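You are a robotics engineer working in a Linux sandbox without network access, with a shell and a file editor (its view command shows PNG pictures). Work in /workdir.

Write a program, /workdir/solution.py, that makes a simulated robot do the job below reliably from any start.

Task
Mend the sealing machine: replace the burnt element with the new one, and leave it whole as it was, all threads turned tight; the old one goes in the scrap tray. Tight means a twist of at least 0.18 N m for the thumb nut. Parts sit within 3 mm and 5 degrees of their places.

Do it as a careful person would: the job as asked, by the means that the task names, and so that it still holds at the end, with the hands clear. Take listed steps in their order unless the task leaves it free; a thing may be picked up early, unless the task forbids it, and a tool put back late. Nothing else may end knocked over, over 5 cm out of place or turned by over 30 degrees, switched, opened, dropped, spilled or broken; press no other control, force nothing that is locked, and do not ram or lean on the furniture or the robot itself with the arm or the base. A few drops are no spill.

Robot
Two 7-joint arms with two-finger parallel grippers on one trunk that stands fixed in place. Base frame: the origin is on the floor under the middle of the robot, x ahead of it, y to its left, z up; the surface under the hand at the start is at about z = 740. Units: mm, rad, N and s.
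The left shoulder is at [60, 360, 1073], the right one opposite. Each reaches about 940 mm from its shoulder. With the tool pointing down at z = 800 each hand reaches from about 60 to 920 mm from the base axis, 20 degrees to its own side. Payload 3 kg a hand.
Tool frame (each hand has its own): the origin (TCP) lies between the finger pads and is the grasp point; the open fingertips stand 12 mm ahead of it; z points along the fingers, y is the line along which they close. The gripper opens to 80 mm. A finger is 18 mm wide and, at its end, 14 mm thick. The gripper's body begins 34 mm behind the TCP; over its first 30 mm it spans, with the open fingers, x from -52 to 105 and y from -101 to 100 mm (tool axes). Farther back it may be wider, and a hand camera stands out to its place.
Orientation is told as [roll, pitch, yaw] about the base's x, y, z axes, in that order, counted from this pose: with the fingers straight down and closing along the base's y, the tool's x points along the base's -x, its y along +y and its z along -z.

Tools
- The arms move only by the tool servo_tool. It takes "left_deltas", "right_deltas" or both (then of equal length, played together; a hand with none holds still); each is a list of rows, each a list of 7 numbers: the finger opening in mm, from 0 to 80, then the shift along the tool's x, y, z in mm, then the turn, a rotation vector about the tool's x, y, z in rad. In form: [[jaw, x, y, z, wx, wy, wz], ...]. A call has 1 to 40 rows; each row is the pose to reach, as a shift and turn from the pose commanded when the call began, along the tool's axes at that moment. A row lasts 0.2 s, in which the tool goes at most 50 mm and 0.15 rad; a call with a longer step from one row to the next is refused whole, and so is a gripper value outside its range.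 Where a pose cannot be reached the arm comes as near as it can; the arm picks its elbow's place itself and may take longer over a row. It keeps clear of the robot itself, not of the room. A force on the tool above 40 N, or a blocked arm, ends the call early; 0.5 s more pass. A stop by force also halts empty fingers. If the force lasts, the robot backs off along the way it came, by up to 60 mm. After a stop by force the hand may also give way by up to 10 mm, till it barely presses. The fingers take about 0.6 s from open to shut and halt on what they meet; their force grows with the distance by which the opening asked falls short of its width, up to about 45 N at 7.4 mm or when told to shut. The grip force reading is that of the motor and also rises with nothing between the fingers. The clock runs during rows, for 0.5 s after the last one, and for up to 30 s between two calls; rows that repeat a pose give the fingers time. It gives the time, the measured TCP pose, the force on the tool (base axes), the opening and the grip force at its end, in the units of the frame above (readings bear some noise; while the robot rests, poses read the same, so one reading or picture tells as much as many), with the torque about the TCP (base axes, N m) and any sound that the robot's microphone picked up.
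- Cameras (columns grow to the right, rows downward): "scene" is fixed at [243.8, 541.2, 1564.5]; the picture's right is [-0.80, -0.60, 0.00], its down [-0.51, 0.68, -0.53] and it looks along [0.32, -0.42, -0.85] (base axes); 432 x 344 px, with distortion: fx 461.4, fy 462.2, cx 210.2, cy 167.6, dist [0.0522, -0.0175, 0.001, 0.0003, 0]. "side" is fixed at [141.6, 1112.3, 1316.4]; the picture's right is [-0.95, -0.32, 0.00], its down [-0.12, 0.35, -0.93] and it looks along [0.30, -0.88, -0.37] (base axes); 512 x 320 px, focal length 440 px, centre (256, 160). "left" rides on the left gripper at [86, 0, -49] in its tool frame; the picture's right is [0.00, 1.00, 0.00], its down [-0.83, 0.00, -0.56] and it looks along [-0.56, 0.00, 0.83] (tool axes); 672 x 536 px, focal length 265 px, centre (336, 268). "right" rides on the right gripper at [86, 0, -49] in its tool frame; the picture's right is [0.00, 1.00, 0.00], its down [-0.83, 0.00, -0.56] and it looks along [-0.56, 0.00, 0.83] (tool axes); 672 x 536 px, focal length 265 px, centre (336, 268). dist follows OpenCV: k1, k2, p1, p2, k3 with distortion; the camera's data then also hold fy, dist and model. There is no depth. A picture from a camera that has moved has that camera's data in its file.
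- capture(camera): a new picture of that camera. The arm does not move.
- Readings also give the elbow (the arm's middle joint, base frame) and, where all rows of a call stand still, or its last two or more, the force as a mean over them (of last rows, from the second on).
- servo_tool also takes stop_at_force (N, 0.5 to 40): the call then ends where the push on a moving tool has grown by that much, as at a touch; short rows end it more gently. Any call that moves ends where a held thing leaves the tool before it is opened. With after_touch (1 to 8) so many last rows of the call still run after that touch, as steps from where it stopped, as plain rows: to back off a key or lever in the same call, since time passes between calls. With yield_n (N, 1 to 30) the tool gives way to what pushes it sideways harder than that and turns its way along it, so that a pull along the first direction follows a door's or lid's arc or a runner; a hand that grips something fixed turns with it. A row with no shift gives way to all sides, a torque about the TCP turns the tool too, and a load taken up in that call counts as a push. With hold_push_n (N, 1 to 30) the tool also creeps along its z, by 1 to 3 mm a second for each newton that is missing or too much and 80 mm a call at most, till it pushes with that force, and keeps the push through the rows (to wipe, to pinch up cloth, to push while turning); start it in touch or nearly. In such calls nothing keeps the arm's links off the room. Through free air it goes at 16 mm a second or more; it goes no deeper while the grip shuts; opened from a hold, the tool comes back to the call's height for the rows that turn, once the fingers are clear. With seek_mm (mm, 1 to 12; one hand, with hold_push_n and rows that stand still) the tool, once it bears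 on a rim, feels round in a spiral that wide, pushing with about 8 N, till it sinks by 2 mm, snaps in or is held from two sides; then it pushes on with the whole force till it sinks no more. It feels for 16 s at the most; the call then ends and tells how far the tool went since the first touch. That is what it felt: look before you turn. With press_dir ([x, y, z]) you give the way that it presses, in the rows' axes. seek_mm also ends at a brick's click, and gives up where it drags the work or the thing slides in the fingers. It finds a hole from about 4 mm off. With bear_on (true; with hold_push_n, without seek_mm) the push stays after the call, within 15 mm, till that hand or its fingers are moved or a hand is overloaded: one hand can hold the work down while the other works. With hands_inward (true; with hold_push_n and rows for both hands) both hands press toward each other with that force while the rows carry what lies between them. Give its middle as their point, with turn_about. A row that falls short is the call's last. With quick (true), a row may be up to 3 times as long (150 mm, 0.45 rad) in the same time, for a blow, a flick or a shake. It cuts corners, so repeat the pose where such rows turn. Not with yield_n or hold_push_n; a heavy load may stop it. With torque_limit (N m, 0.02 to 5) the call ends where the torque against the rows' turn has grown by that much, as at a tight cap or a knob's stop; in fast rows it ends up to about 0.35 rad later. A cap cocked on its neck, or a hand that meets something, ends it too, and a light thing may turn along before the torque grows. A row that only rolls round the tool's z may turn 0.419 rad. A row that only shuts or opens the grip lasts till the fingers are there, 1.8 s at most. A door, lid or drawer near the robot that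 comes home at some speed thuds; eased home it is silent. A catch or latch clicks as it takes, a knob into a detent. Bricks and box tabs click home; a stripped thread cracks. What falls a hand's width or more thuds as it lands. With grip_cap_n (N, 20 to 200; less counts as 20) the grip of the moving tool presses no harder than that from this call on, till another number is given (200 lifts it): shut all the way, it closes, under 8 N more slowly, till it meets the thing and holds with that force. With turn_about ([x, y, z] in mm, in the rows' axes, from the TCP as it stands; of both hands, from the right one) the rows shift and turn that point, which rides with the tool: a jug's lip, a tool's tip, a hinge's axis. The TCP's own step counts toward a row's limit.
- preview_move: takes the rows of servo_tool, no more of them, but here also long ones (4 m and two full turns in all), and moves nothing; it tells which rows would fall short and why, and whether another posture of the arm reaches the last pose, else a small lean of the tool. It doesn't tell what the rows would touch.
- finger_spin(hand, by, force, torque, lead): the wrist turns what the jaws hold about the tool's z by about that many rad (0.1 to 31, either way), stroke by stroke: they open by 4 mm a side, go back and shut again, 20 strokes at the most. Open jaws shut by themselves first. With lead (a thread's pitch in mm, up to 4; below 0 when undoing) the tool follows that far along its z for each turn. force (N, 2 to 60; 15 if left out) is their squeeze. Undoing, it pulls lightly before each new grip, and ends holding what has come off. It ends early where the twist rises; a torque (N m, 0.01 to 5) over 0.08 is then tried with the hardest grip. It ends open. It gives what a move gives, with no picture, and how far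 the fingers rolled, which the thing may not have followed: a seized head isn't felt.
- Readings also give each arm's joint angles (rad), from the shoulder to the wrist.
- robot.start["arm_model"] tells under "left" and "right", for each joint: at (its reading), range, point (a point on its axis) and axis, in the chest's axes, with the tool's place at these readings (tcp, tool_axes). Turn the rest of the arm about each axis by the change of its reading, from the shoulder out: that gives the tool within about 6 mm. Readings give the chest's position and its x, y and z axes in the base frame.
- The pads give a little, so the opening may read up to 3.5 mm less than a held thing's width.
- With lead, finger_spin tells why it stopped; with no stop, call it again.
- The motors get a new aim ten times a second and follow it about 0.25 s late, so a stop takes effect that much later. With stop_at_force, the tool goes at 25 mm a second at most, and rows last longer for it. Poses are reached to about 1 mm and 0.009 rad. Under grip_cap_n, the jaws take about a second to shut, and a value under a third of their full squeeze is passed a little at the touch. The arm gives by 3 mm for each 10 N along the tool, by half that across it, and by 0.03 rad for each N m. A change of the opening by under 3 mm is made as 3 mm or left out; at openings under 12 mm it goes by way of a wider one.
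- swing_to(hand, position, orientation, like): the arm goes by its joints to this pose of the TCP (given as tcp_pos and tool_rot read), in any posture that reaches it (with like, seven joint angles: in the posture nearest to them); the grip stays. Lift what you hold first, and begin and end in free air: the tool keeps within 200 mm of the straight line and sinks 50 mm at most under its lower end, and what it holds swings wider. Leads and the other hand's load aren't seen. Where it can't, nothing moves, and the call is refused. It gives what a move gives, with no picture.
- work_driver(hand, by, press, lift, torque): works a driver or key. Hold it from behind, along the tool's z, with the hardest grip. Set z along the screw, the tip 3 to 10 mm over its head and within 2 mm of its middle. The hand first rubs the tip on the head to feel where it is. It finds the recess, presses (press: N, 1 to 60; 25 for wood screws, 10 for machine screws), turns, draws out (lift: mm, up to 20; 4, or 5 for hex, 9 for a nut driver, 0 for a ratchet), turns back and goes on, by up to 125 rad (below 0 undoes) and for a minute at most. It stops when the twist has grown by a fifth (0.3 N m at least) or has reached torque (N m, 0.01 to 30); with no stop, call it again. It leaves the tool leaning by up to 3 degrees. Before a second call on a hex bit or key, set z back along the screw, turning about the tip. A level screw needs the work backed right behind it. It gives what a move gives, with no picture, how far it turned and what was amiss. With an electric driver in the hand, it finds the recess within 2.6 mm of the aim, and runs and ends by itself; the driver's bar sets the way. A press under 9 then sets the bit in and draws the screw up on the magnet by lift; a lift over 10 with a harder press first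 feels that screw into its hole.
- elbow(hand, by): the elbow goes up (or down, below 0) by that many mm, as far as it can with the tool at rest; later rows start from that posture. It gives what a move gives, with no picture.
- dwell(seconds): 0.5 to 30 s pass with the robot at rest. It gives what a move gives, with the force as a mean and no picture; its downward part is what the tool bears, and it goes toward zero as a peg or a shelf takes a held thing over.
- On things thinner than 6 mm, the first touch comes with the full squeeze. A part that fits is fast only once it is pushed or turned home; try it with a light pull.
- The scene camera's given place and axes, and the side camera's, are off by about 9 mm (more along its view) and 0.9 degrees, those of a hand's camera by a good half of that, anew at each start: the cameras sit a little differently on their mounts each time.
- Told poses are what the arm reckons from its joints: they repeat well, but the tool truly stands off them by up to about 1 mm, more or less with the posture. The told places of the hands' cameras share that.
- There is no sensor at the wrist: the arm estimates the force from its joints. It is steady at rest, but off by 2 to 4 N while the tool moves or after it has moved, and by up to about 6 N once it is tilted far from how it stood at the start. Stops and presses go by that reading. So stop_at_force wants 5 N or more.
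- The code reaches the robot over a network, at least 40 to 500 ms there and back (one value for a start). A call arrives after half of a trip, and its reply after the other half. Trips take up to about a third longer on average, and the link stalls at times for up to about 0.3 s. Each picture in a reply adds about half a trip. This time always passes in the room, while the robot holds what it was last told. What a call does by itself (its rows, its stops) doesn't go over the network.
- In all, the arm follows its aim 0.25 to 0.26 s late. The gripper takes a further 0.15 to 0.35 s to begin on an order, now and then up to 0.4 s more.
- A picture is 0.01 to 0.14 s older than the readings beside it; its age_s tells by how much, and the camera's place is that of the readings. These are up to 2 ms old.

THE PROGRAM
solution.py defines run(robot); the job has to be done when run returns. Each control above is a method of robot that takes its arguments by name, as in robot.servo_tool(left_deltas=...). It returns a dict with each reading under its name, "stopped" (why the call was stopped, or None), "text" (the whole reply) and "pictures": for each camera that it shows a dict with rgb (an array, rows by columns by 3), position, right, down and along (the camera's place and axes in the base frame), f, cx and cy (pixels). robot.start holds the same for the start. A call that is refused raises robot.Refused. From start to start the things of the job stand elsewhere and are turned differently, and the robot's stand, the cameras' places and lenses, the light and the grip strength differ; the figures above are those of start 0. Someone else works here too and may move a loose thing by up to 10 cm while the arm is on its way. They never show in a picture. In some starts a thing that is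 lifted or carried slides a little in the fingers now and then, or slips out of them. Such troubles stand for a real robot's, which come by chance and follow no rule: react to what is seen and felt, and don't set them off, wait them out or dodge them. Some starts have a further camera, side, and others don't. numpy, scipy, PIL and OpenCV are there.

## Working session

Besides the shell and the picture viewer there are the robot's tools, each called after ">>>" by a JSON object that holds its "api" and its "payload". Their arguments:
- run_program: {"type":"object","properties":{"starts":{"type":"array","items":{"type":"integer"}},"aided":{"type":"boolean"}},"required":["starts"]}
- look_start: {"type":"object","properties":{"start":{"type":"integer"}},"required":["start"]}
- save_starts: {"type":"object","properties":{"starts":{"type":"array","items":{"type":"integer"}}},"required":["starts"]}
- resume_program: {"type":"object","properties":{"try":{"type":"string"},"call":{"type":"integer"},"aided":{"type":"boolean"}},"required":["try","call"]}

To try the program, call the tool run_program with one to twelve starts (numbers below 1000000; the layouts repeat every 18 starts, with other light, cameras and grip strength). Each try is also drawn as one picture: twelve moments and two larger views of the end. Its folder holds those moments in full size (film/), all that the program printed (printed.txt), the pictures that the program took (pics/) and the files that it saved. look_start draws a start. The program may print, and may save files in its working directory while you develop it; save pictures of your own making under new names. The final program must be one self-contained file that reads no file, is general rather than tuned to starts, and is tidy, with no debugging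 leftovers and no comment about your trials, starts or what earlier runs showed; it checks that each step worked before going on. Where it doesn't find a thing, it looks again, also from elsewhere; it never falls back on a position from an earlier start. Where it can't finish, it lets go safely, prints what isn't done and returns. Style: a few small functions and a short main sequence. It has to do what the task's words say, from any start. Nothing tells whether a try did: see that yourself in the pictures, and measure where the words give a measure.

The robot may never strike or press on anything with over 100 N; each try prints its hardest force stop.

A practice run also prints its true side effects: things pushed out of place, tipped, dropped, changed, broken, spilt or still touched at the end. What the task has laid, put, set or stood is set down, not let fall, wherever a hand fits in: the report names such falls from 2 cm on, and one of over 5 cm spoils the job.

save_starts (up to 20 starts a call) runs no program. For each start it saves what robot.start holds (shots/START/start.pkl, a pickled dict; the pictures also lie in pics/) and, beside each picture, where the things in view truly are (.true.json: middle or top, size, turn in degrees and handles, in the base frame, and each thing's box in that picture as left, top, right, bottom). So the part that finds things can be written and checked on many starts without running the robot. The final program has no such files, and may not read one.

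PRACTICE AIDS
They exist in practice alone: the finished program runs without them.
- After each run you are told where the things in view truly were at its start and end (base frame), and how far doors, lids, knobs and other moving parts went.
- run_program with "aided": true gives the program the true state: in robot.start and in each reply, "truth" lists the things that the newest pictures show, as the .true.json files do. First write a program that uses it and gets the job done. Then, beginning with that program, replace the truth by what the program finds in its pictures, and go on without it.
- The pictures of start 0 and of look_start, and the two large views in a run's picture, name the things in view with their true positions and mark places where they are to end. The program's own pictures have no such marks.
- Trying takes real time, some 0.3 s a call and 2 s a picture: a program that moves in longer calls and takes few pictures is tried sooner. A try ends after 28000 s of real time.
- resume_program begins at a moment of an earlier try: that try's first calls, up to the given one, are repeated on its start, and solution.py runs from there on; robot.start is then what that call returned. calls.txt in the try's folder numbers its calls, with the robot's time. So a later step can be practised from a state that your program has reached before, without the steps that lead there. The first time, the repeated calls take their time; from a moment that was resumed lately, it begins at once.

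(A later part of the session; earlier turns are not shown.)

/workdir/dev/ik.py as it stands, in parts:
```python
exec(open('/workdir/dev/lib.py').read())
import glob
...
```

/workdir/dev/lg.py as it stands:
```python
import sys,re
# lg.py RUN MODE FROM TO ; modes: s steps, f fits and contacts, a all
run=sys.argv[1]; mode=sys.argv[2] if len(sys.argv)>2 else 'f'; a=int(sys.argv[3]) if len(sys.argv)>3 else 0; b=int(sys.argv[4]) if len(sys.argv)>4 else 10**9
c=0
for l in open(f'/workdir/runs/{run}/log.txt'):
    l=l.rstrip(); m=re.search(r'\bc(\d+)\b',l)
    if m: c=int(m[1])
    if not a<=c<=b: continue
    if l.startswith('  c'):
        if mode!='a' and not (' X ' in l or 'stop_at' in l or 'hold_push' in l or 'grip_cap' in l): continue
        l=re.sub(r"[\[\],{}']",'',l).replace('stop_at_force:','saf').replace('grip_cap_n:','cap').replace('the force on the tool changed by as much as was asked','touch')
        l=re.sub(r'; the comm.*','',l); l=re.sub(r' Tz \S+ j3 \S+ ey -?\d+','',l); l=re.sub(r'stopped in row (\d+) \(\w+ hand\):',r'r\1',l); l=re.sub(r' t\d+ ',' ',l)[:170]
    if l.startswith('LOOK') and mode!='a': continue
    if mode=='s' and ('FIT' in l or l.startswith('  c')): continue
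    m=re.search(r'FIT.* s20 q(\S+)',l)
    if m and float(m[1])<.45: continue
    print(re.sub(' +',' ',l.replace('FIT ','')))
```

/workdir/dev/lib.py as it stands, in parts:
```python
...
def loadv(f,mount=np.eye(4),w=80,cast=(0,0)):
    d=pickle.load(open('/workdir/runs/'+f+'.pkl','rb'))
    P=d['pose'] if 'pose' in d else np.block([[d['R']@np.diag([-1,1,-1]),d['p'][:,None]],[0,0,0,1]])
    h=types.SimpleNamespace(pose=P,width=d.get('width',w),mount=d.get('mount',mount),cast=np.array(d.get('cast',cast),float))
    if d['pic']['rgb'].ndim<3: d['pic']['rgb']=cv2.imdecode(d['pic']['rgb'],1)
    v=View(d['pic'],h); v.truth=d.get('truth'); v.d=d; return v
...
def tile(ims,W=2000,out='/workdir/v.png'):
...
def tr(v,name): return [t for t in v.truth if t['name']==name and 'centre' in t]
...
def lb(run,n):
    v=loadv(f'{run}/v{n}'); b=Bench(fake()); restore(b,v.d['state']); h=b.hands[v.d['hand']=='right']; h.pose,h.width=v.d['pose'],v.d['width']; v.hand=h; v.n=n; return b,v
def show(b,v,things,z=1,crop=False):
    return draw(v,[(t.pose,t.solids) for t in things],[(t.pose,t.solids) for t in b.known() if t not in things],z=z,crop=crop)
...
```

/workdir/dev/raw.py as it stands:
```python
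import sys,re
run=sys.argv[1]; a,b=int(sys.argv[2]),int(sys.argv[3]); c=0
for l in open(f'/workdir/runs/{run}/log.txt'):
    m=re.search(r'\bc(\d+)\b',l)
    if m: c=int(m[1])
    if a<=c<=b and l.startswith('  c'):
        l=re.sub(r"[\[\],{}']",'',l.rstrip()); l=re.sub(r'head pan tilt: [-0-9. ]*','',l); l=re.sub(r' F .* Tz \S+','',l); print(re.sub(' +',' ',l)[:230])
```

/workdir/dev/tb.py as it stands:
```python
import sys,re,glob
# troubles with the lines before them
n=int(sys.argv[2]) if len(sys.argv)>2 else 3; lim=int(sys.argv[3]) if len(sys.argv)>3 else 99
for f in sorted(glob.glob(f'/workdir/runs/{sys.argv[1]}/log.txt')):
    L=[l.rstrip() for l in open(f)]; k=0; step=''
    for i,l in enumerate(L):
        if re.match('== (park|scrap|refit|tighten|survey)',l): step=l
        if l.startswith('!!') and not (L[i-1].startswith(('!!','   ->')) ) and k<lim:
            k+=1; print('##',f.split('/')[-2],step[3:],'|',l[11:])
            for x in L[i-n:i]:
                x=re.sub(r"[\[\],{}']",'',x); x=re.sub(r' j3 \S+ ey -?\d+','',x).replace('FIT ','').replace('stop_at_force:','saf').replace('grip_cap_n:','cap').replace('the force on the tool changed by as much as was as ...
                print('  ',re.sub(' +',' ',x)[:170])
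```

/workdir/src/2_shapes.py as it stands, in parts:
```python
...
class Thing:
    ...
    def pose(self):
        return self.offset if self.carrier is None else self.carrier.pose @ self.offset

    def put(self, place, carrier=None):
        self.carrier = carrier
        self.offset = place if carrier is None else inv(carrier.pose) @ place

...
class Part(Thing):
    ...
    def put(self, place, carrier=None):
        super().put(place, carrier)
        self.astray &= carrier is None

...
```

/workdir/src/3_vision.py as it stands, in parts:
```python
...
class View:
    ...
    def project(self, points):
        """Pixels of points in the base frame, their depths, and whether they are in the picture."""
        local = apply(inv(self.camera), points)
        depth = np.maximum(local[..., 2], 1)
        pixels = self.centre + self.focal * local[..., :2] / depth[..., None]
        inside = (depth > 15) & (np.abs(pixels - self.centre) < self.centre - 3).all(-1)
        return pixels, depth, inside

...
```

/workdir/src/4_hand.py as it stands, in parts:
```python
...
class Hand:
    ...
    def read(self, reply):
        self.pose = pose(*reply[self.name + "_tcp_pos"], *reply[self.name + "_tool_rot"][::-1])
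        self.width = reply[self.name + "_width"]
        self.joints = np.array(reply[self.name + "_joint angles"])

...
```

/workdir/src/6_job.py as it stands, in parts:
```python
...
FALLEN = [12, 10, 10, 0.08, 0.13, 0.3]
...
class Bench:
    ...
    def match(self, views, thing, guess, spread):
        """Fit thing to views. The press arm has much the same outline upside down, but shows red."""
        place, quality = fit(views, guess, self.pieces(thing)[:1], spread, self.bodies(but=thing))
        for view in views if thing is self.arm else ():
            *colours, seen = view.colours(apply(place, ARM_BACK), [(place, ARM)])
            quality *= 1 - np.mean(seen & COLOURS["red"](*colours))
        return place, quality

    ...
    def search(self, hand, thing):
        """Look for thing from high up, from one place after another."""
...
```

```bash
cd /workdir; python3 dev/lg.py 032_start29 f 84 150 | grep -v "s20\|^ *->\|TROUBLE [rp]\|== [rt]" | cut -c1-210 | head -44
```

```text
 c84 r n6 saf 18 465.5 -49.9 829.7 1.932 -0.002 0.0 w 24.7 F -0.7 -0.9 -1.1
 c87 r n2 cap 200 465.2 -49.6 900.0 1.941 -0.002 -0.002 w 32.6 F 0.2 -0.2 -1.0 X heard: thud
 c90 r n2 cap 200 465.7 -50.2 925.7 1.941 -0.002 -0.002 w 0.0 F 0.7 -0.5 -0.4
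## DROPPED thumb nut 465.7 -50.2 925.7 | 1941 -2 -2
!! TROUBLE take dropped thumb nut
== park thumb nut c90 t268 cpu33
 c93 r n2 cap 200 386.0 -340.3 1109.8 0.0 0.0 0.002 w 79.9 F 0.1 0.3 -0.9
 v23 thumb nut s3 q0.84 at 508.2 179.0 805.5 | 2 -53 40 d 0.1 0.1 -0.0 | 0 -0 0
## FALLEN True thumb nut v23 507.8 178.7 811.5 | 2 -53 40 true [([509.0, 180.0, 809.0], -100.0, 0), ([1068.0, -178.0, 13.0], 30.0, 90)] 3s
 c114 r n15 saf 8 507.7 178.7 820.6 1.572 -0.042 -0.054 w 45.1 F -1.0 0.2 0.8
 c115 r n2 cap 200 508.7 178.2 821.2 1.572 -0.042 -0.054 w 24.5 F -0.3 -0.5 3.5
 c116 r n6 saf 18 508.8 178.2 821.2 1.572 -0.042 -0.054 w 24.5 F 0.4 0.9 -4.5
 v26 thumb nut s2 q0.08 at 507.4 178.9 890.5 | 1573 -34 -55 d 0.9 0.1 0.8 | -0 1 -0
 v26 thumb nut s6 q0.71 at 507.4 180.3 884.2 | 1587 -284 -69 d -4.0 0.4 -5.3 | -0 51 -12
 v26 thumb nut s6 q0.71 at 507.4 179.8 884.4 | 1586 -274 -75 d -1.4 0.3 -5.4 | -0 -89 -19
 v26 thumb nut s6 q0.60 at 507.3 178.6 884.9 | 1585 -259 -73 d 0.4 0.5 -4.8 | -0 -224 -17
== set_down thumb nut c119 t320 cpu40
 c122 r n7 414.2 -383.5 899.8 1.248 0.253 0.014 w 0.0 F -0.3 0.5 -1.0 X r4 the held thing left the tool
!! TROUBLE set_down a part slipped out of the right hand
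== park thumb nut c123 t328 cpu40
 c126 r n2 cap 200 385.8 -340.3 1110.3 0.003 -0.004 0.002 w 79.9 F 0.3 0.5 -1.3
 v28 thumb nut s3 q0.85 at 447.3 -282.9 803.4 | 2 -12 48 d 0.0 0.0 -0.0 | 0 -0 0
## FALLEN True thumb nut v28 447.2 -283.2 809.4 | 2 -12 48 true [([448.0, -284.0, 809.0], -105.0, 0), ([1068.0, -178.0, 13.0], 30.0, 90)] 15s
 c142 r n15 saf 8 447.3 -284.0 823.6 0.787 -0.042 0.019 w 44.9 F -1.3 -0.5 2.4 X r14 touch
 c143 r n2 cap 200 448.1 -284.5 823.3 0.785 -0.047 0.019 w 24.7 F 1.1 -2.0 1.4
 c144 r n6 saf 18 447.6 -284.4 823.3 0.786 -0.045 0.019 w 24.7 F 3.6 -1.0 -5.9
 c146 r n5 447.6 -284.3 906.0 0.787 -0.045 0.021 w 0.0 F 0.0 -0.9 -0.6 X r4 the held thing left the tool
!! TROUBLE take a part slipped out of the right hand
== park thumb nut c147 t383 cpu57
 c150 r n2 cap 200 386.1 -340.1 1110.3 0.0 -0.002 0.004 w 79.7 F -0.1 -0.1 0.5
```

```bash
cd /workdir; echo "--23"; python3 dev/lg.py 032_start23 f 985 | grep -v "s20\|^ *->\|TROUBLE [rp]\|cap 2" | cut -c1-150 | tail -9; grep "left the tool\|## " runs/032_start23/log.txt | cut -c1-130; python3 dev/tb.py 032_start23 4 | tail -10; echo "--25"; python3 dev/tb.py 032_start25 3 | sed -n '9,12p;17,24p;29,36p'; grep "## FALLEN.*arm" runs/032_start25/log.txt | head -3| cut -c1-150
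```

```text
--23
 c989 r n4 saf 10 423.6 112.2 867.9 1.447 -0.003 0.001 w 31.9 F 0.3 1.1 -2.2
 c990 r n5 saf 10 423.7 112.2 863.0 1.447 0.0 0.011 w 31.9 F -0.1 0.5 -1.6
 c1001 r n39 saf 12 424.5 112.3 853.0 1.447 0.007 0.007 w 31.9 F -1.0 0.8 -2.1
 c1005 r n27 saf 6 424.0 113.0 839.6 1.454 0.014 0.007 w 31.9 F -0.9 1.1 -0.2 X r17 touch
 v178 machine s3 q0.98 at 424.2 117.9 798.0 | -1684 1 0 d -0.5 -0.1 0.0 | -0 1 0
 v178 machine s3 q0.96 at 424.2 118.0 798.0 | -1684 1 -0 d -0.2 -0.0 0.0 | 0 1 -0
 v178 press arm s3 q0.53 at 424.7 117.6 811.0 | 1450 0 -0 d -0.4 -0.5 -0.0 | -7 0 -0
 v178 press arm s4 q0.83 at 424.9 116.2 812.3 | 1457 27 -0 d -1.8 -0.9 1.3 | -0 27 -0
END 2469.0 1013 195.221261444
  c148 t442 l n28 {'stop_at_force': 10} [371.8, 468.8, 831.7] [-1.022, 0.002, 0.0] w 0.0 F [0.0, -0.3, 2.2] Tz 0.07 j3 -0.037 ey 3
## FALLEN True thumb nut v31 372.6 471.9 746.8 | -2 -2 3 true [([372.0, 472.0, 746.0], 18.0, 0), ([692.0, -312.0, 746.0], 29.0, 0)
  c334 t758 l n7  [388.4, 348.6, 873.9] [2.796, -0.002, -0.005] w 0.0 F [0.7, -0.4, 1.7] Tz -0.09 j3 0.141 ey 349 X stopped in row
## FALLEN True new element v66 381.0 350.5 760.9 | 2785 -0 -17 true [([380.0, 350.0, 760.0], -21.0, 0)] 20s
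## DROPPED clamp frame 419.4 301.3 925.0 | -1147 3 0
## FALLEN False clamp frame v95 430.8 275.9 745.0 | -1147 0 0 true [([455.0, 332.0, 758.0], -43.0, 13)] 39s
## FALLEN True clamp frame v103 455.4 332.1 757.6 | 2400 -56 235 true [([455.0, 332.0, 758.0], -43.0, 13)] 40s
  c595 t1260 l n7  [609.0, 305.6, 846.7] [-1.222, -0.004, -0.005] w 0.0 F [0.7, -1.2, 2.8] Tz -0.06 j3 0.031 ey 345 X stopped in r
## FALLEN True clamp frame v116 619.2 279.8 745.0 | -1204 -3 5 true [([618.0, 280.0, 745.0], -69.0, 0)] 7s
## 032_start23 refit thumb nut c682 t1417 cpu183 | refit the thumb nut does not sit right
   LOOK v138 c732 left 436.0 191.4 900.7 | -1705 0 0
    v138 machine s3 q0.80 at 424.6 111.0 798.0 | -1699 0 0 d 2.7 -0.5 0.0 | 3 0 0
    v138 machine s3 q0.81 at 424.6 111.0 798.0 | -1699 0 0 d 0.0 -0.0 0.0 | -0 0 0
    v138 thumb nut s3 q0.87 at 440.0 230.7 803.4 | -1699 0 -0 d -3.7 -0.0 -0.1 | -0 0 -0
## 032_start23 refit thumb nut c732 t1574 cpu185 | refit the thumb nut does not sit right
   LOOK v146 c790 left 435.1 188.8 900.1 | -1703 -2 3
    v146 machine s3 q0.83 at 424.8 112.3 797.9 | -1694 0 -0 d -0.4 -0.1 -0.1 | 5 0 -0
    v146 machine s3 q0.83 at 424.8 112.3 797.9 | -1694 0 -0 d -0.0 0.0 -0.1 | 0 0 -0
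    v146 thumb nut s3 q0.84 at 439.5 231.3 803.4 | -1694 0 -0 d -3.0 -0.0 -0.1 | -0 0 -0
--25
## 032_start25 scrap burnt element c272 t722 cpu52 | scrap the burnt element is not in the tray
    v66 scrap tray s4 q0.49 at 511.8 -223.8 740.8 | 3102 -41 -1 d 1.5 -0.8 2.7 | -9 -33 1
    v66 new element s3 q0.48 at 541.3 -224.2 744.0 | -34 0 -0 d -0.8 0.7 0.0 | -5 0 -0
    v66 new element s4 q0.52 at 540.7 -223.9 747.6 | -33 13 -0 d -1.4 0.9 3.6 | -5 13 -0
## 032_start25 refit thumb nut c597 t1446 cpu109 | take the right hand did not get through
    c605 t1464 r n7 455.2 -250.2 900.2 1.14 -0.002 0.002 w 80.0 F 1.5 0.2 -1.4 Tz 0.06
    c606 t1469 r n18 455.4 -250.6 900.0 -3.086 0.003 0.004 w 80.0 F 0.5 -0.5 -1.6 Tz 0.18
    c607 t1471 r n6 355.2 -344.8 901.7 -3.089 0.004 0.005 w 80.0 F 0.7 0.4 -1.7 Tz 0.11 X the right forearm leant on something up to 91 N stopped in row 6 (right hand): the 
## 032_start25 park thumb nut c607 t1471 cpu113 | park the right hand did not get through
   == refit thumb nut c607 t1471 cpu113
   == park thumb nut c607 t1471 cpu113
    c608 t1472 r n6 355.1 -344.4 901.5 -3.089 0.004 0.005 w 80.0 F 0.1 -0.2 -0.9 Tz -0.07 X the right forearm leant on something up to 26 N stopped in row 2 (right hand): th
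## 032_start25 park press arm c774 t1922 cpu136 | take the fingers did not get round the press arm
   LOOK v164 c835 right 722.9 -348.5 768.2 | 490 6 -1
    v164 press arm s3 q0.44 at 725.6 -343.0 743.8 | 489 18 -10 d -0.0 3.5 0.1 | -2 0 -0
    v164 press arm s4 q0.80 at 727.2 -346.4 734.5 | 489 10 -10 d -0.2 -0.2 -9.2 | -2 -8 0
## 032_start25 park press arm c835 t2069 cpu203 | take the fingers did not get round the press arm
   LOOK v177 c891 right 708.9 -322.8 768.3 | 731 -5 -2
    v177 press arm s3 q0.45 at 710.1 -316.9 743.2 | 736 17 1 d 0.1 3.5 -0.0 | -1 -0 -0
    v177 press arm s4 q0.81 at 712.3 -319.8 734.0 | 738 15 1 d -0.1 -0.2 -9.2 | 1 -3 0
## FALLEN True press arm v153 566.4 -337.6 761.1 | 395 20 -839 true [([566.0, -337.0, 761.0], -157.0, 51)] 61s
## FALLEN True press arm v166 718.3 -350.1 760.8 | 492 21 -819 true [([717.0, -350.0, 761.0], -152.0, 51)] 71s
## FALLEN True press arm v179 694.1 -335.8 760.3 | 738 15 -833 true [([694.0, -336.0, 761.0], -138.0, 51)] 78s
```

```bash
cd /workdir; python3 dev/lg.py 032_start25 f 780 826 | grep -v "s20\|^ *->\|TROUBLE [rp]\|== " | cut -c1-140 | tail -14;  cat > /tmp/t.py <<'E'
exec(open('/workdir/dev/lib.py').read())
for n in range(156,163):
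    v=loadv(f'032_start25/v{n}'); print(n,v.hand.pose[2,3].round(),[(t['centre'],t['tilt']) for t in tr(v,'press arm')],end='; ')
b,v=lb('032_start23',138); b.machine.put(pose(424.6,111,798,-1.699)); a=show(b,v,[b.machine]); print(tr(v,'thumb nut'))
b,v=lb('032_start23',146); b.machine.put(pose(424.8,112.3,798,-1.694)); a2=show(b,v,[b.machine]); print(tr(v,'thumb nut'))
tile([cv2.resize(x[120:536,190:480],None,fx=1.7,fy=1.7) for x in (a,a2)])
E
python3 /tmp/t.py | cut -c1-600; python3 dev/raw.py 032_start25 603 609 | cut -c1-120
```

```text
 c795 r n2 cap 200 577.8 -331.0 762.4 0.389 0.021 -0.244 w 39.2 F 0.5 -0.9 -2.0
 c796 r n6 saf 18 578.0 -331.1 764.3 0.389 0.021 -0.244 w 39.2 F -0.2 0.0 -4.5
 v156 press arm s2 q0.90 at 583.6 -350.3 883.5 | 391 16 -842 d -0.3 -0.4 -0.3 | -3 -4 0
 v157 press arm s2 q0.92 at 736.3 -359.9 876.0 | 489 -7 -56 d -0.3 -0.1 0.4 | -1 -2 -0
 c806 r n22 saf 10 737.2 -358.8 802.7 0.492 0.011 0.54 w 39.2 F 1.2 0.4 -4.2
 v158 press arm s2 q0.94 at 736.4 -360.8 778.2 | 489 2 -59 d -0.3 0.0 -0.2 | -0 -0 -0
 c808 r n4 saf 10 736.9 -358.3 796.6 0.501 0.01 0.539 w 39.2 F 2.1 1.3 -2.4
 c814 r n40 saf 6 736.4 -357.9 767.9 0.492 0.012 0.539 w 39.2 F 1.6 0.6 -2.0 X r31 touch
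 c815 r n2 cap 200 737.1 -357.9 770.0 0.494 0.007 0.536 w 48.8 F 0.7 2.2 3.1
 v159 press arm s3 q0.26 at 736.0 -358.9 740.0 | 479 0 -0 d -0.0 0.1 -0.0 | -12 0 -0
 v159 press arm s3 q0.64 at 729.0 -345.6 742.5 | 489 10 -10 d 0.0 -0.0 0.1 | 0 0 -0
 c822 r n2 cap 200 386.0 -339.7 1109.7 0.0 -0.003 0.0 w 80.0 F 0.3 -0.1 -2.4
 v161 machine s3 q0.78 at 560.1 30.3 798.0 | -2004 0 -0 d 0.2 0.3 -0.0 | 0 0 -0
 v161 machine s3 q0.82 at 559.8 29.6 798.0 | -2004 0 -0 d 0.8 -0.0 -0.0 | -0 0 -0
156 900.0 [([565.0, -338.0, 899.0], 51)]; 157 901.0 [([724.0, -365.0, 899.0], 6)]; 158 803.0 [([725.0, -365.0, 801.0], 6)]; 159 900.0 [([717.0, -350.0, 761.0], 51)]; 160 1109.0 [([717.0, -350.0, 761.0], 51)]; 161 900.0 [([717.0, -350.0, 761.0], 51)]; 162 899.0 [([717.0, -350.0, 761.0], 51)]; [{'name': 'thumb nut', 'centre': [440.0, 231.0, 809.0], 'size': [26.0, 26.0, 12.0], 'yaw': 156.0, 'tilt': 0, 'foot_top_z': [803.0, 815.0]}, {'name': 'thumb nut', 'centre': [692.0, -312.0, 746.0], 'size': [26.0, 26.0, 12.0], 'yaw': 29.0, 'tilt': 0, 'foot_top_z': [740.0, 752.0]}]
[{'name': 'thumb nut', 'centre': [439.0, 231.0, 809.0], 'size': [26.0, 26.0, 12.0], 'yaw': -41.0, 'tilt': 0, 'foot_top_z': [803.0, 815.0]}, {'name': 'thumb nut', 'centre': [692.0, -312.0, 746.0], 'size': [26.0, 26.0, 12.0], 'yaw': 29.0, 'tilt': 0, 'foot_top_z': [740.0, 752.0]}]
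 c603 t1459 r n7 530.0 -39.5 900.7 1.14 -0.002 0.002 w 80.0 j3 0.143 ey -274
 c605 t1464 r n7 455.2 -250.2 900.2 1.14 -0.002 0.002 w 80.0 j3 0.026 ey -345
 c606 t1469 r n18 455.4 -250.6 900.0 -3.086 0.003 0.004 w 80.0 j3 -0.096 ey -348
 c607 t1471 r n6 355.2 -344.8 901.7 -3.089 0.004 0.005 w 80.0 j3 -0.492 ey -430 X the right forearm leant on something u
 c608 t1472 r n6 355.1 -344.4 901.5 -3.089 0.004 0.005 w 80.0 j3 -0.49 ey -430 X the right forearm leant on something up
 c609 t1474 r n6 455.5 -250.6 899.4 -3.087 0.004 0.004 w 80.0 j3 -0.461 ey -359 X the right forearm leant on something u
```

View /workdir/v.png

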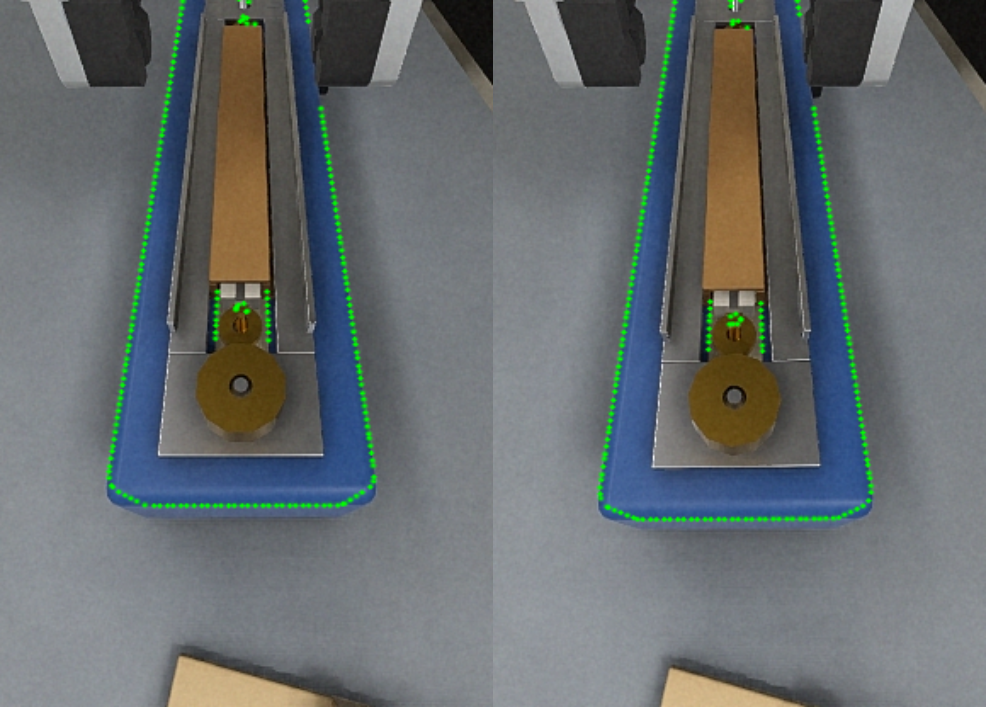

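```bash
cd /workdir; cat > dev/dr.py <<'E'
import sys,re,glob,numpy as np
R=[]
for f in sorted(glob.glob(f'/workdir/runs/{sys.argv[1]}/log.txt')):
    last={}
    for l in open(f):
        m=re.match(r'  c(\d+) t\d+ ([lr]) (\S+) .*?\[([-0-9., ]+)\](?: \[([-0-9., ]+)\])?.* j3 (\S+) ey (-?\d+)',l)
        if not m: continue
        p=np.array(eval(m[4])); s=1 if m[2]=='l' else -1; j3=float(m[6])*-s
        if m[3]!='swing' and m[2] in last and m[5]:
            yaw=eval(m[5])[0]; x,y=p[0]-60,p[1]-360*s; turn=(yaw-np.arctan2(y,x)+s*np.pi/4+np.pi)%(2*np.pi)-np.pi
            R.append((s,np.hypot(x,y),turn*-s,j3-last[m[2]][0],abs(int(m[7])),p[2],f.split('/')[-2]+' c'+m[1],p.round(),j3,last[m[2]][1].round()))
        last[m[2]]=j3,p
A=np.array([r[:6] for r in R])
print('max|dj3| by reach (rows) and turn (cols -3..3), right hand')
for a,b in (0,300),(300,340),(340,380),(380,420),(420,500),(500,900):
    print(a,' '.join((lambda k:f'{np.abs(A[k,3]).max():.2f}({k.sum():4d})' if k.any() else '   -      ')((A[:,0]<0)&(A[:,1]>=a)&(A[:,1]<b)&(A[:,2]>=t)&(A[:,2]<t+.75)) for t in np.arange(-3,3,.75)))
for r in sorted([r for r in R if r[0]<0],key=lambda r:-r[4])[:int(sys.argv[2])]: print(r[6],r[9],'->',r[7],f'turn {r[2]:.1f} dj3 {r[3]:.2f} j3 {r[8]:.2f} ey {r[4]}')
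E
python3 dev/dr.py '0[23][246]_*' 12; grep -B3 -m1 "c597 " runs/032_start25/log.txt >/dev/null; grep "> park" runs/032_start25/log.txt | sed -n 2,4p
```

```text
max|dj3| by reach (rows) and turn (cols -3..3), right hand
0    -          -       0.18(   1)    -          -          -          -       0.40(   2)
300    -       0.13(   4) 0.40( 309) 0.17(  13) 0.19(  36)    -          -       0.35(   9)
340    -       0.27(  22) 0.22(  39) 0.23(  14) 0.57(  74) 0.44(   3) 0.68(   8)    -      
380    -       0.28(  33) 0.44( 180) 0.26( 176) 0.38( 227) 0.80(  49) 0.67(  72) 0.34(   3)
420    -       0.23(  29) 0.28( 140) 0.34( 390) 0.55( 248) 0.20( 116) 0.64(  67) 0.11(   8)
500    -       0.26(  59) 0.67( 348) 0.63(2166) 0.53( 940) 0.54( 227) 0.64( 108) 0.50(   2)
032_start25 c607 [ 455. -251.  900.] -> [ 355. -345.  902.] turn 2.4 dj3 -0.40 j3 -0.49 ey 430
032_start25 c608 [ 355. -345.  902.] -> [ 355. -344.  902.] turn 2.4 dj3 0.00 j3 -0.49 ey 430
022_start2 c471 [ 557. -250.  901.] -> [ 386. -339. 1111.] turn -0.8 dj3 -0.01 j3 -0.17 ey 414
022_start2 c472 [ 386. -339. 1111.] -> [ 386. -339. 1111.] turn -0.8 dj3 0.00 j3 -0.17 ey 414
022_start1 c591 [ 584. -492.  802.] -> [ 584. -492.  764.] turn -0.3 dj3 0.01 j3 -0.02 ey 413
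022_start1 c593 [ 584. -492.  764.] -> [ 584. -492.  764.] turn -0.3 dj3 -0.00 j3 -0.02 ey 413
022_start1 c594 [ 584. -492.  764.] -> [ 584. -492.  764.] turn -0.3 dj3 0.00 j3 -0.02 ey 413
032_start25 c1048 [ 707. -343.  770.] -> [ 712. -359.  794.] turn -0.5 dj3 -0.01 j3 0.12 ey 410
022_start1 c595 [ 584. -492.  764.] -> [ 585. -492.  794.] turn -0.3 dj3 -0.01 j3 -0.03 ey 409
022_start1 c590 [ 585. -492.  880.] -> [ 584. -492.  802.] turn -0.3 dj3 0.01 j3 -0.03 ey 408
022_start8 c438 [ 459. -251.  900.] -> [ 386. -339. 1110.] turn -0.9 dj3 0.00 j3 -0.14 ey 408
022_start8 c439 [ 386. -339. 1110.] -> [ 386. -339. 1110.] turn -0.9 dj3 0.00 j3 -0.14 ey 408
   -> park None 392.7 -344.9 740.0 | -3088 -0 -0
   -> park left -0.4 -0.5 -14.7 | 0 -2 0
   -> park None 433.7 244.8 740.0 | -1088 -0 0
```

```bash
cd /workdir; n=$(grep "## DROPPED" -B3 runs/032_start22/log.txt | grep -o " c[0-9]*" | head -1 | tr -d ' c'); python3 dev/lg.py 032_start22 f $n $((n+50)) | grep -v "s20\|^ *->\|TROUBLE [rp]\|== " | cut -c1-150 | head -16;  cat > /tmp/t.py <<'E'
exec(open('/workdir/dev/lib.py').read())
import re
ns=[int(re.search(r' v(\d+)',l)[1]) for l in open('/workdir/runs/032_start22/log.txt') if l.startswith('## FALLEN')][:2]
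ims=[]
for n in ns[0],ns[1],ns[1]+1,ns[1]+2:
    v=loadv(f'032_start22/v{n}'); t=tr(v,'burnt element'); print(n,[(x['centre'],x['yaw'],x['tilt']) for x in t])
    p=v.project(np.array([t[0]['centre']]))[0][0].astype(int); im=np.pad(v.rgb,((200,200),(200,200),(0,0)))[p[1]+40:p[1]+360,p[0]+40:p[0]+360]; ims.append(im[::-1,::-1,::-1])
tile(ims)
E
python3 /tmp/t.py
```

```text
 c237 r n2 cap 200 545.3 -250.2 899.6 1.751 0.002 0.0 w 21.1 F -4.0 -1.6 0.2
 c239 r n2 cap 200 545.3 -249.9 924.8 1.751 0.002 0.0 w 0.0 F -3.3 -1.3 -3.3
## DROPPED burnt element 545.3 -249.9 924.8 | 1751 2 0
!! TROUBLE scrap dropped burnt element
 c242 r n2 cap 200 386.0 -339.6 1110.2 0.002 -0.003 0.002 w 79.7 F -3.2 -2.9 -0.9
 v51 new element s3 q0.46 at 554.2 -248.5 751.7 | 1655 -149 -196 d -0.0 -0.0 0.0 | -0 -0 -0
## FALLEN True burnt element v51 553.4 -249.2 756.0 | 1655 -149 -196 true [([546.0, -251.0, 775.0], -90.0, 4)] 15s
 c258 r n24 saf 8 557.6 -314.4 791.7 1.658 -0.152 0.005 w 33.6 F -1.4 -0.9 2.0 X r13 touch
 c259 r n2 cap 20 556.9 -315.0 789.7 1.653 -0.152 -0.002 w 0.0 F -1.2 -3.6 -1.9
 c260 r n2 cap 200 556.9 -315.0 789.9 1.653 -0.152 -0.002 w 12.0 F -1.2 -3.6 -1.6
!! TROUBLE take the burnt element does not come up
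!! TROUBLE scrap the burnt element does not come up
 c265 r n2 cap 200 385.8 -340.1 1110.3 0.002 0.002 0.0 w 79.9 F -0.4 -2.0 -2.5
## FALLEN False burnt element v55 553.4 -249.2 756.0 | 1655 -149 -196 true [([562.0, -244.0, 769.0], -100.0, 0)] 8s
 v58 new element s3 q0.32 at 555.8 -247.8 752.1 | 1655 -149 -196 d 0.5 -1.6 0.0 | -0 -0 0
 v59 new element s3 q0.13 at 555.5 -248.4 751.9 | 1657 -149 -196 d -0.0 -1.3 0.0 | 2 0 0
51 [([546.0, -251.0, 775.0], -90.0, 4)]
55 [([562.0, -244.0, 769.0], -100.0, 0)]
56 [([562.0, -244.0, 769.0], -100.0, 0)]
57 [([562.0, -244.0, 769.0], -100.0, 0)]
```

View /workdir/v.png

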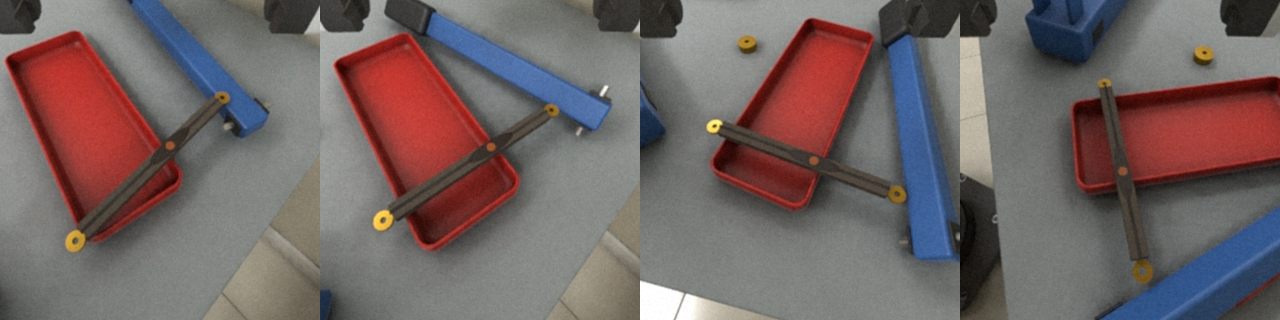

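```bash
cd /workdir; wc -l src/*; cat src/1_*; cat src/2_*
```

```text
   55 src/1_head.py
  171 src/2_shapes.py
  176 src/3_vision.py
  155 src/4_hand.py
  101 src/5_table.py
  492 src/6_job.py
 1150 total
"""Replace the burnt element of the sealing machine.

Lengths are in mm, angles in rad. A pose is a 4 x 4 matrix with z up. A hand's pose lies at its
TCP, with x pointing away from its camera. A thing's pose lies at the middle of its underside,
with x along its length; the machine's lies at the middle of its bed, with x toward the hinge.
"""
from itertools import product
from operator import itemgetter

import cv2
import numpy as np
from numpy.linalg import inv, norm
from scipy import ndimage
from scipy.optimize import least_squares
from scipy.spatial import ConvexHull
from scipy.spatial.transform import Rotation

TABLE = 740
RANDOM = np.random.default_rng(0)


class Trouble(Exception):
    """A step did not work out."""


# ---------------------------------------------------------------- poses

def pose(x=0, y=0, z=0, yaw=0, pitch=0, roll=0):
    matrix = np.eye(4)
    matrix[:3, :3] = Rotation.from_euler("xyz", [roll, pitch, yaw]).as_matrix()
    matrix[:3, 3] = x, y, z
    return matrix


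def coords(matrix):
    """The arguments of pose() that give this matrix."""
    return np.r_[matrix[:3, 3], Rotation.from_matrix(matrix[:3, :3]).as_euler("xyz")[::-1]]


def apply(matrix, points):
    return np.asarray(points, float) @ matrix[:3, :3].T + matrix[:3, 3]


def level(matrix, z=None):
    """The same pose without its tilt, and at the height z if that is given."""
    x, y, height, yaw = coords(matrix)[:4]
    return pose(x, y, height if z is None else z, yaw)


def wrap(angle):
    return (angle + np.pi) % (2 * np.pi) - np.pi


HALF_TURN = pose(yaw=np.pi)


# ---------------------------------------------------------------- shapes

class Solid:
    """A convex body: its faces hide things, and its edges can be matched to a picture."""

    def __init__(self, points):
        hull = ConvexHull(points)
        self.faces, self.volume = np.unique(hull.equations.round(4), axis=0), hull.volume
        face, corner = np.nonzero(hull.neighbors > np.arange(len(hull.neighbors))[:, None])
        normals = hull.equations[np.c_[face, hull.neighbors[face, corner]], :3]
        ends = hull.points[hull.simplices[face[:, None], (corner[:, None] + [1, 2]) % 3]]
        bend = (normals[:, 0] * normals[:, 1]).sum(1)
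        real = bend < 0.9999
        self.ends, self.normals, self.sharp = ends[real], normals[real], bend[real] < 0.5

    def edges(self, eye):
        """End points of the outline and the sharp edges, as seen from eye."""
        facing = (self.normals * (eye - self.ends[:, :1])).sum(2) > 0
        return self.ends[np.where(self.sharp, facing.any(1), facing.sum(1) == 1)]

    def hides(self, points, eye):
        start = points @ self.faces[:, :3].T + self.faces[:, 3] + 0.25
        slope = (eye - points) @ self.faces[:, :3].T + 1e-9
        enter = np.where(slope < 0, -start / slope, 0).max(1, initial=0)
        leave = np.where(slope > 0, -start / slope, 1).min(1, initial=1)
        return enter < leave


def block(x, y, z, radius=0):
    """A box with rounded edges. x, y and z are ranges; a single number means both ways."""
    spans = [sorted(s) if np.ndim(s) else (-s, s) for s in (x, y, z)]
    corners = np.array(list(product(*[(low + radius, high - radius) for low, high in spans])))
    turn = np.arange(16) * np.pi / 8
    ring = np.c_[np.cos(turn), np.sin(turn), 0 * turn] * radius
    ball = np.vstack([np.roll(ring, k, axis=1) for k in range(3)])
    return Solid((corners[:, None] + ball).reshape(-1, 3))


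def disc(x, radius, z):
    """An upright cylinder; a very thin one serves as the rim of a hole."""
    turn = np.arange(24) * np.pi / 12
    return Solid([(x + radius * np.cos(a), radius * np.sin(a), h) for a in turn for h in z])


def fingers(width):
    """Generous outlines of a gripper, in its hand's frame."""
    solids = [block((-33, 52), 101, (37, 90))]
    for side in (1, -1):
        for rings in ((-12.5, -1, 15), (8, -1, 17)), ((8, 6, 17), (22, 15, 28), (45, 0, 28)):
            solids.append(Solid([(x, side * (width / 2 + y), z) for x in (-11, 11)
                                 for z, *span in rings for y in span]))
    return solids


def underside(width):
    """Points all over the underside of a gripper and its camera, in its hand's frame."""
    patches = [((-34, 34), (-101, 101), 35), ((-105, -34), (-25, 25), 35)]
    for side, (*span, z) in product((1, -1), ((0, 14, -12), (14, 17, 2), (17, 28, 14))):
        patches.append(((-9, 9), side * (width / 2 + np.array(span)), z))
    return np.array([point for *spans, z in patches for point in
                     product(*[np.linspace(*span, int(np.ptp(span) / 7) + 2) for span in spans], [z])])


BOTH = (1, -1)
PRONG = (4.3, 36.3), (4.3, 47.2), (9.2, 52.8), (13.7, 52.8), (13.7, 36.3)
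MACHINE = ([block((-145, 184.6), 39.8, (-48.6, 0), 4.9), block(102, 9.1, (0.2, 0.25)),
            block((-115, 35), (-40.2, -40.15), (-43.3, -8.9))]
           + [block((149.3, 176.7), (20 * s, 25.8 * s), (0, 36.3)) for s in BOTH]
           + [Solid([(163 + x * end, y * s, z) for x, z in PRONG for y in (20, 25.8)])
              for s in BOTH for end in BOTH]
           + [disc(117 * s, 3, (0, 17)) for s in BOTH] + [disc(92 * s, 1.9, (0, 9)) for s in BOTH])
ELEMENT = ([block(84, 6.9, (0, 8.9))] + [disc(92 * s, 7.4, (0, 4.2)) for s in BOTH]
           + [disc(92 * s, 2.5, (4.2, 4.25)) for s in BOTH])
COVER = [block(80, 10.4, (1.5, 12.4))] + [block(80, (10.4 * s, 19 * s), (0, 1.5)) for s in BOTH]
FRAME = [solid for s in BOTH for solid in (
    block((102.3 * s, 133 * s), 24, (0, 2.5)), block(102.3, (11.6 * s, 24 * s), (0, 2.5)),
    block(95, (21.7 * s, 24 * s), (2.5, 10.1)), disc(117 * s, 3.85, (2.5, 2.55)))]
NUT = [disc(0, 12.75, (0, 12)), disc(0, 3.3, (12, 12.05))]
ARM = [block(78, 7, (0, 12.4)), block((-166, -160), 30, (24, 30), 2.9),
       block((-178.4, 126), 16.2, (13.4, 35.2), 2.6), block((70.7, 151.7), 20.5, (22.8, 45.4), 6.7)]
ARM_BACK = np.linspace([[-40, 0, 35.2]], [[60, 0, 35.2]], 20)
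TRAY = [block(124.5, 49.5, (24.45, 24.5)), block(121, 46, (1.95, 2))]


# Colours are tests on a = log(red / green) and b = log(blue / green), both counted from the
# table's, and on the log of the brightness against the surroundings.
COLOURS = {
    "blue": lambda a, b, light: b - a > 0.25,
    "blue and black": lambda a, b, light: (b - a > 0.25) | (light < -0.6),
    "red": lambda a, b, light: a > 0.6,
    "orange": lambda a, b, light: (b < -0.4) & (a > 0.15) & (a < 0.6),
    "brass": lambda a, b, light: (b < -0.55) & (a < 0.6),
    "white": lambda a, b, light: (light > 0.1) & (np.hypot(a, b) < 0.2),
    "dark": lambda a, b, light: (light < -0.1) & (np.hypot(a - 0.14, b + 0.15) < 0.2),
    "steel": lambda a, b, light: (np.abs(light) > 0.07) & (np.hypot(a, b) < 0.15),
}


class Thing:
    """Something that stands free or is borne by a carrier: a hand, or the machine."""

    def __init__(self, name, solids, colour, height=TABLE, symmetry=2):
        self.name, self.solids, self.colour = name, solids, COLOURS[colour]
        self.height, self.symmetry = height, symmetry
        corners = np.vstack([solid.ends.reshape(-1, 3) for solid in solids])
        self.low, self.high = corners.min(0), corners.max(0)
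        self.ends = np.array([self.low, self.high]) * [1, 0, 0]
        self.carrier = self.offset = None

    @property
    def pose(self):
        return self.offset if self.carrier is None else self.carrier.pose @ self.offset

    def put(self, place, carrier=None):
        self.carrier = carrier
        self.offset = place if carrier is None else inv(carrier.pose) @ place

    def turns(self):
        """The turns after which it looks the same."""
        return np.array([pose(yaw=2 * np.pi * k / self.symmetry) for k in range(self.symmetry)])

    def nearest(self, place, model):
        """Of the poses that look like place, the one that is turned most like model, if any."""
        if model is None:
            return place
        return max(place @ self.turns(), key=lambda turned: turned[:, 0] @ model[:, 0])

    def apart(self, one, other):
        """How far its ends lie apart in two poses."""
        if self.symmetry > 2:
            return norm((one - other)[:3, 3])
        return norm(apply(one - other, self.ends), axis=1).max()

    def covers(self, points, margin=0):
        """Which points lie within its outline as seen from above."""
        local = apply(inv(level(self.pose)), points)[..., :2]
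        return ((local > self.low[:2] - margin) & (local < self.high[:2] + margin)).all(-1)

    def relief(self, points):
        """The height of its top over points, or 0 where it does not cover them."""
        local, heights = apply(inv(level(self.pose)), points)[..., :2], np.zeros(points.shape[:-1])
        for solid in self.solids:
            low, high = np.percentile(solid.ends, [0, 100], axis=(0, 1))
            heights[((local > low[:2]) & (local < high[:2])).all(-1)] = self.pose[2, 3] + high[2]
        return heights


class Part(Thing):
    """A part of the machine.

    seat is its pose on the machine, and entry how far above that it is clear of everything.
    grip is the hand's pose on it, width the opening at which the fingers meet it, and leeway
    how far from its middle it can be gripped at need.
    """

    def __init__(self, name, solids, colour, hand, seat, entry, grip, width,
                 leeway=60, squeeze=200, **more):
        super().__init__(name, solids, colour, **more)
        self.hand, self.seat, self.entry = hand, seat, entry
        self.grip, self.width, self.leeway, self.squeeze = grip, width, leeway, squeeze
        self.astray = False

    def put(self, place, carrier=None):
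        super().put(place, carrier)
        self.astray &= carrier is None

    def hold(self):
        """The pose of the hand that bears it, in its frame, but leaning no more than a hand can."""
        *position, pitch, roll = coords(inv(self.offset))
        return pose(*position, np.clip(pitch, -0.2, 0.55), np.clip(roll, -0.54, 0.54))
```

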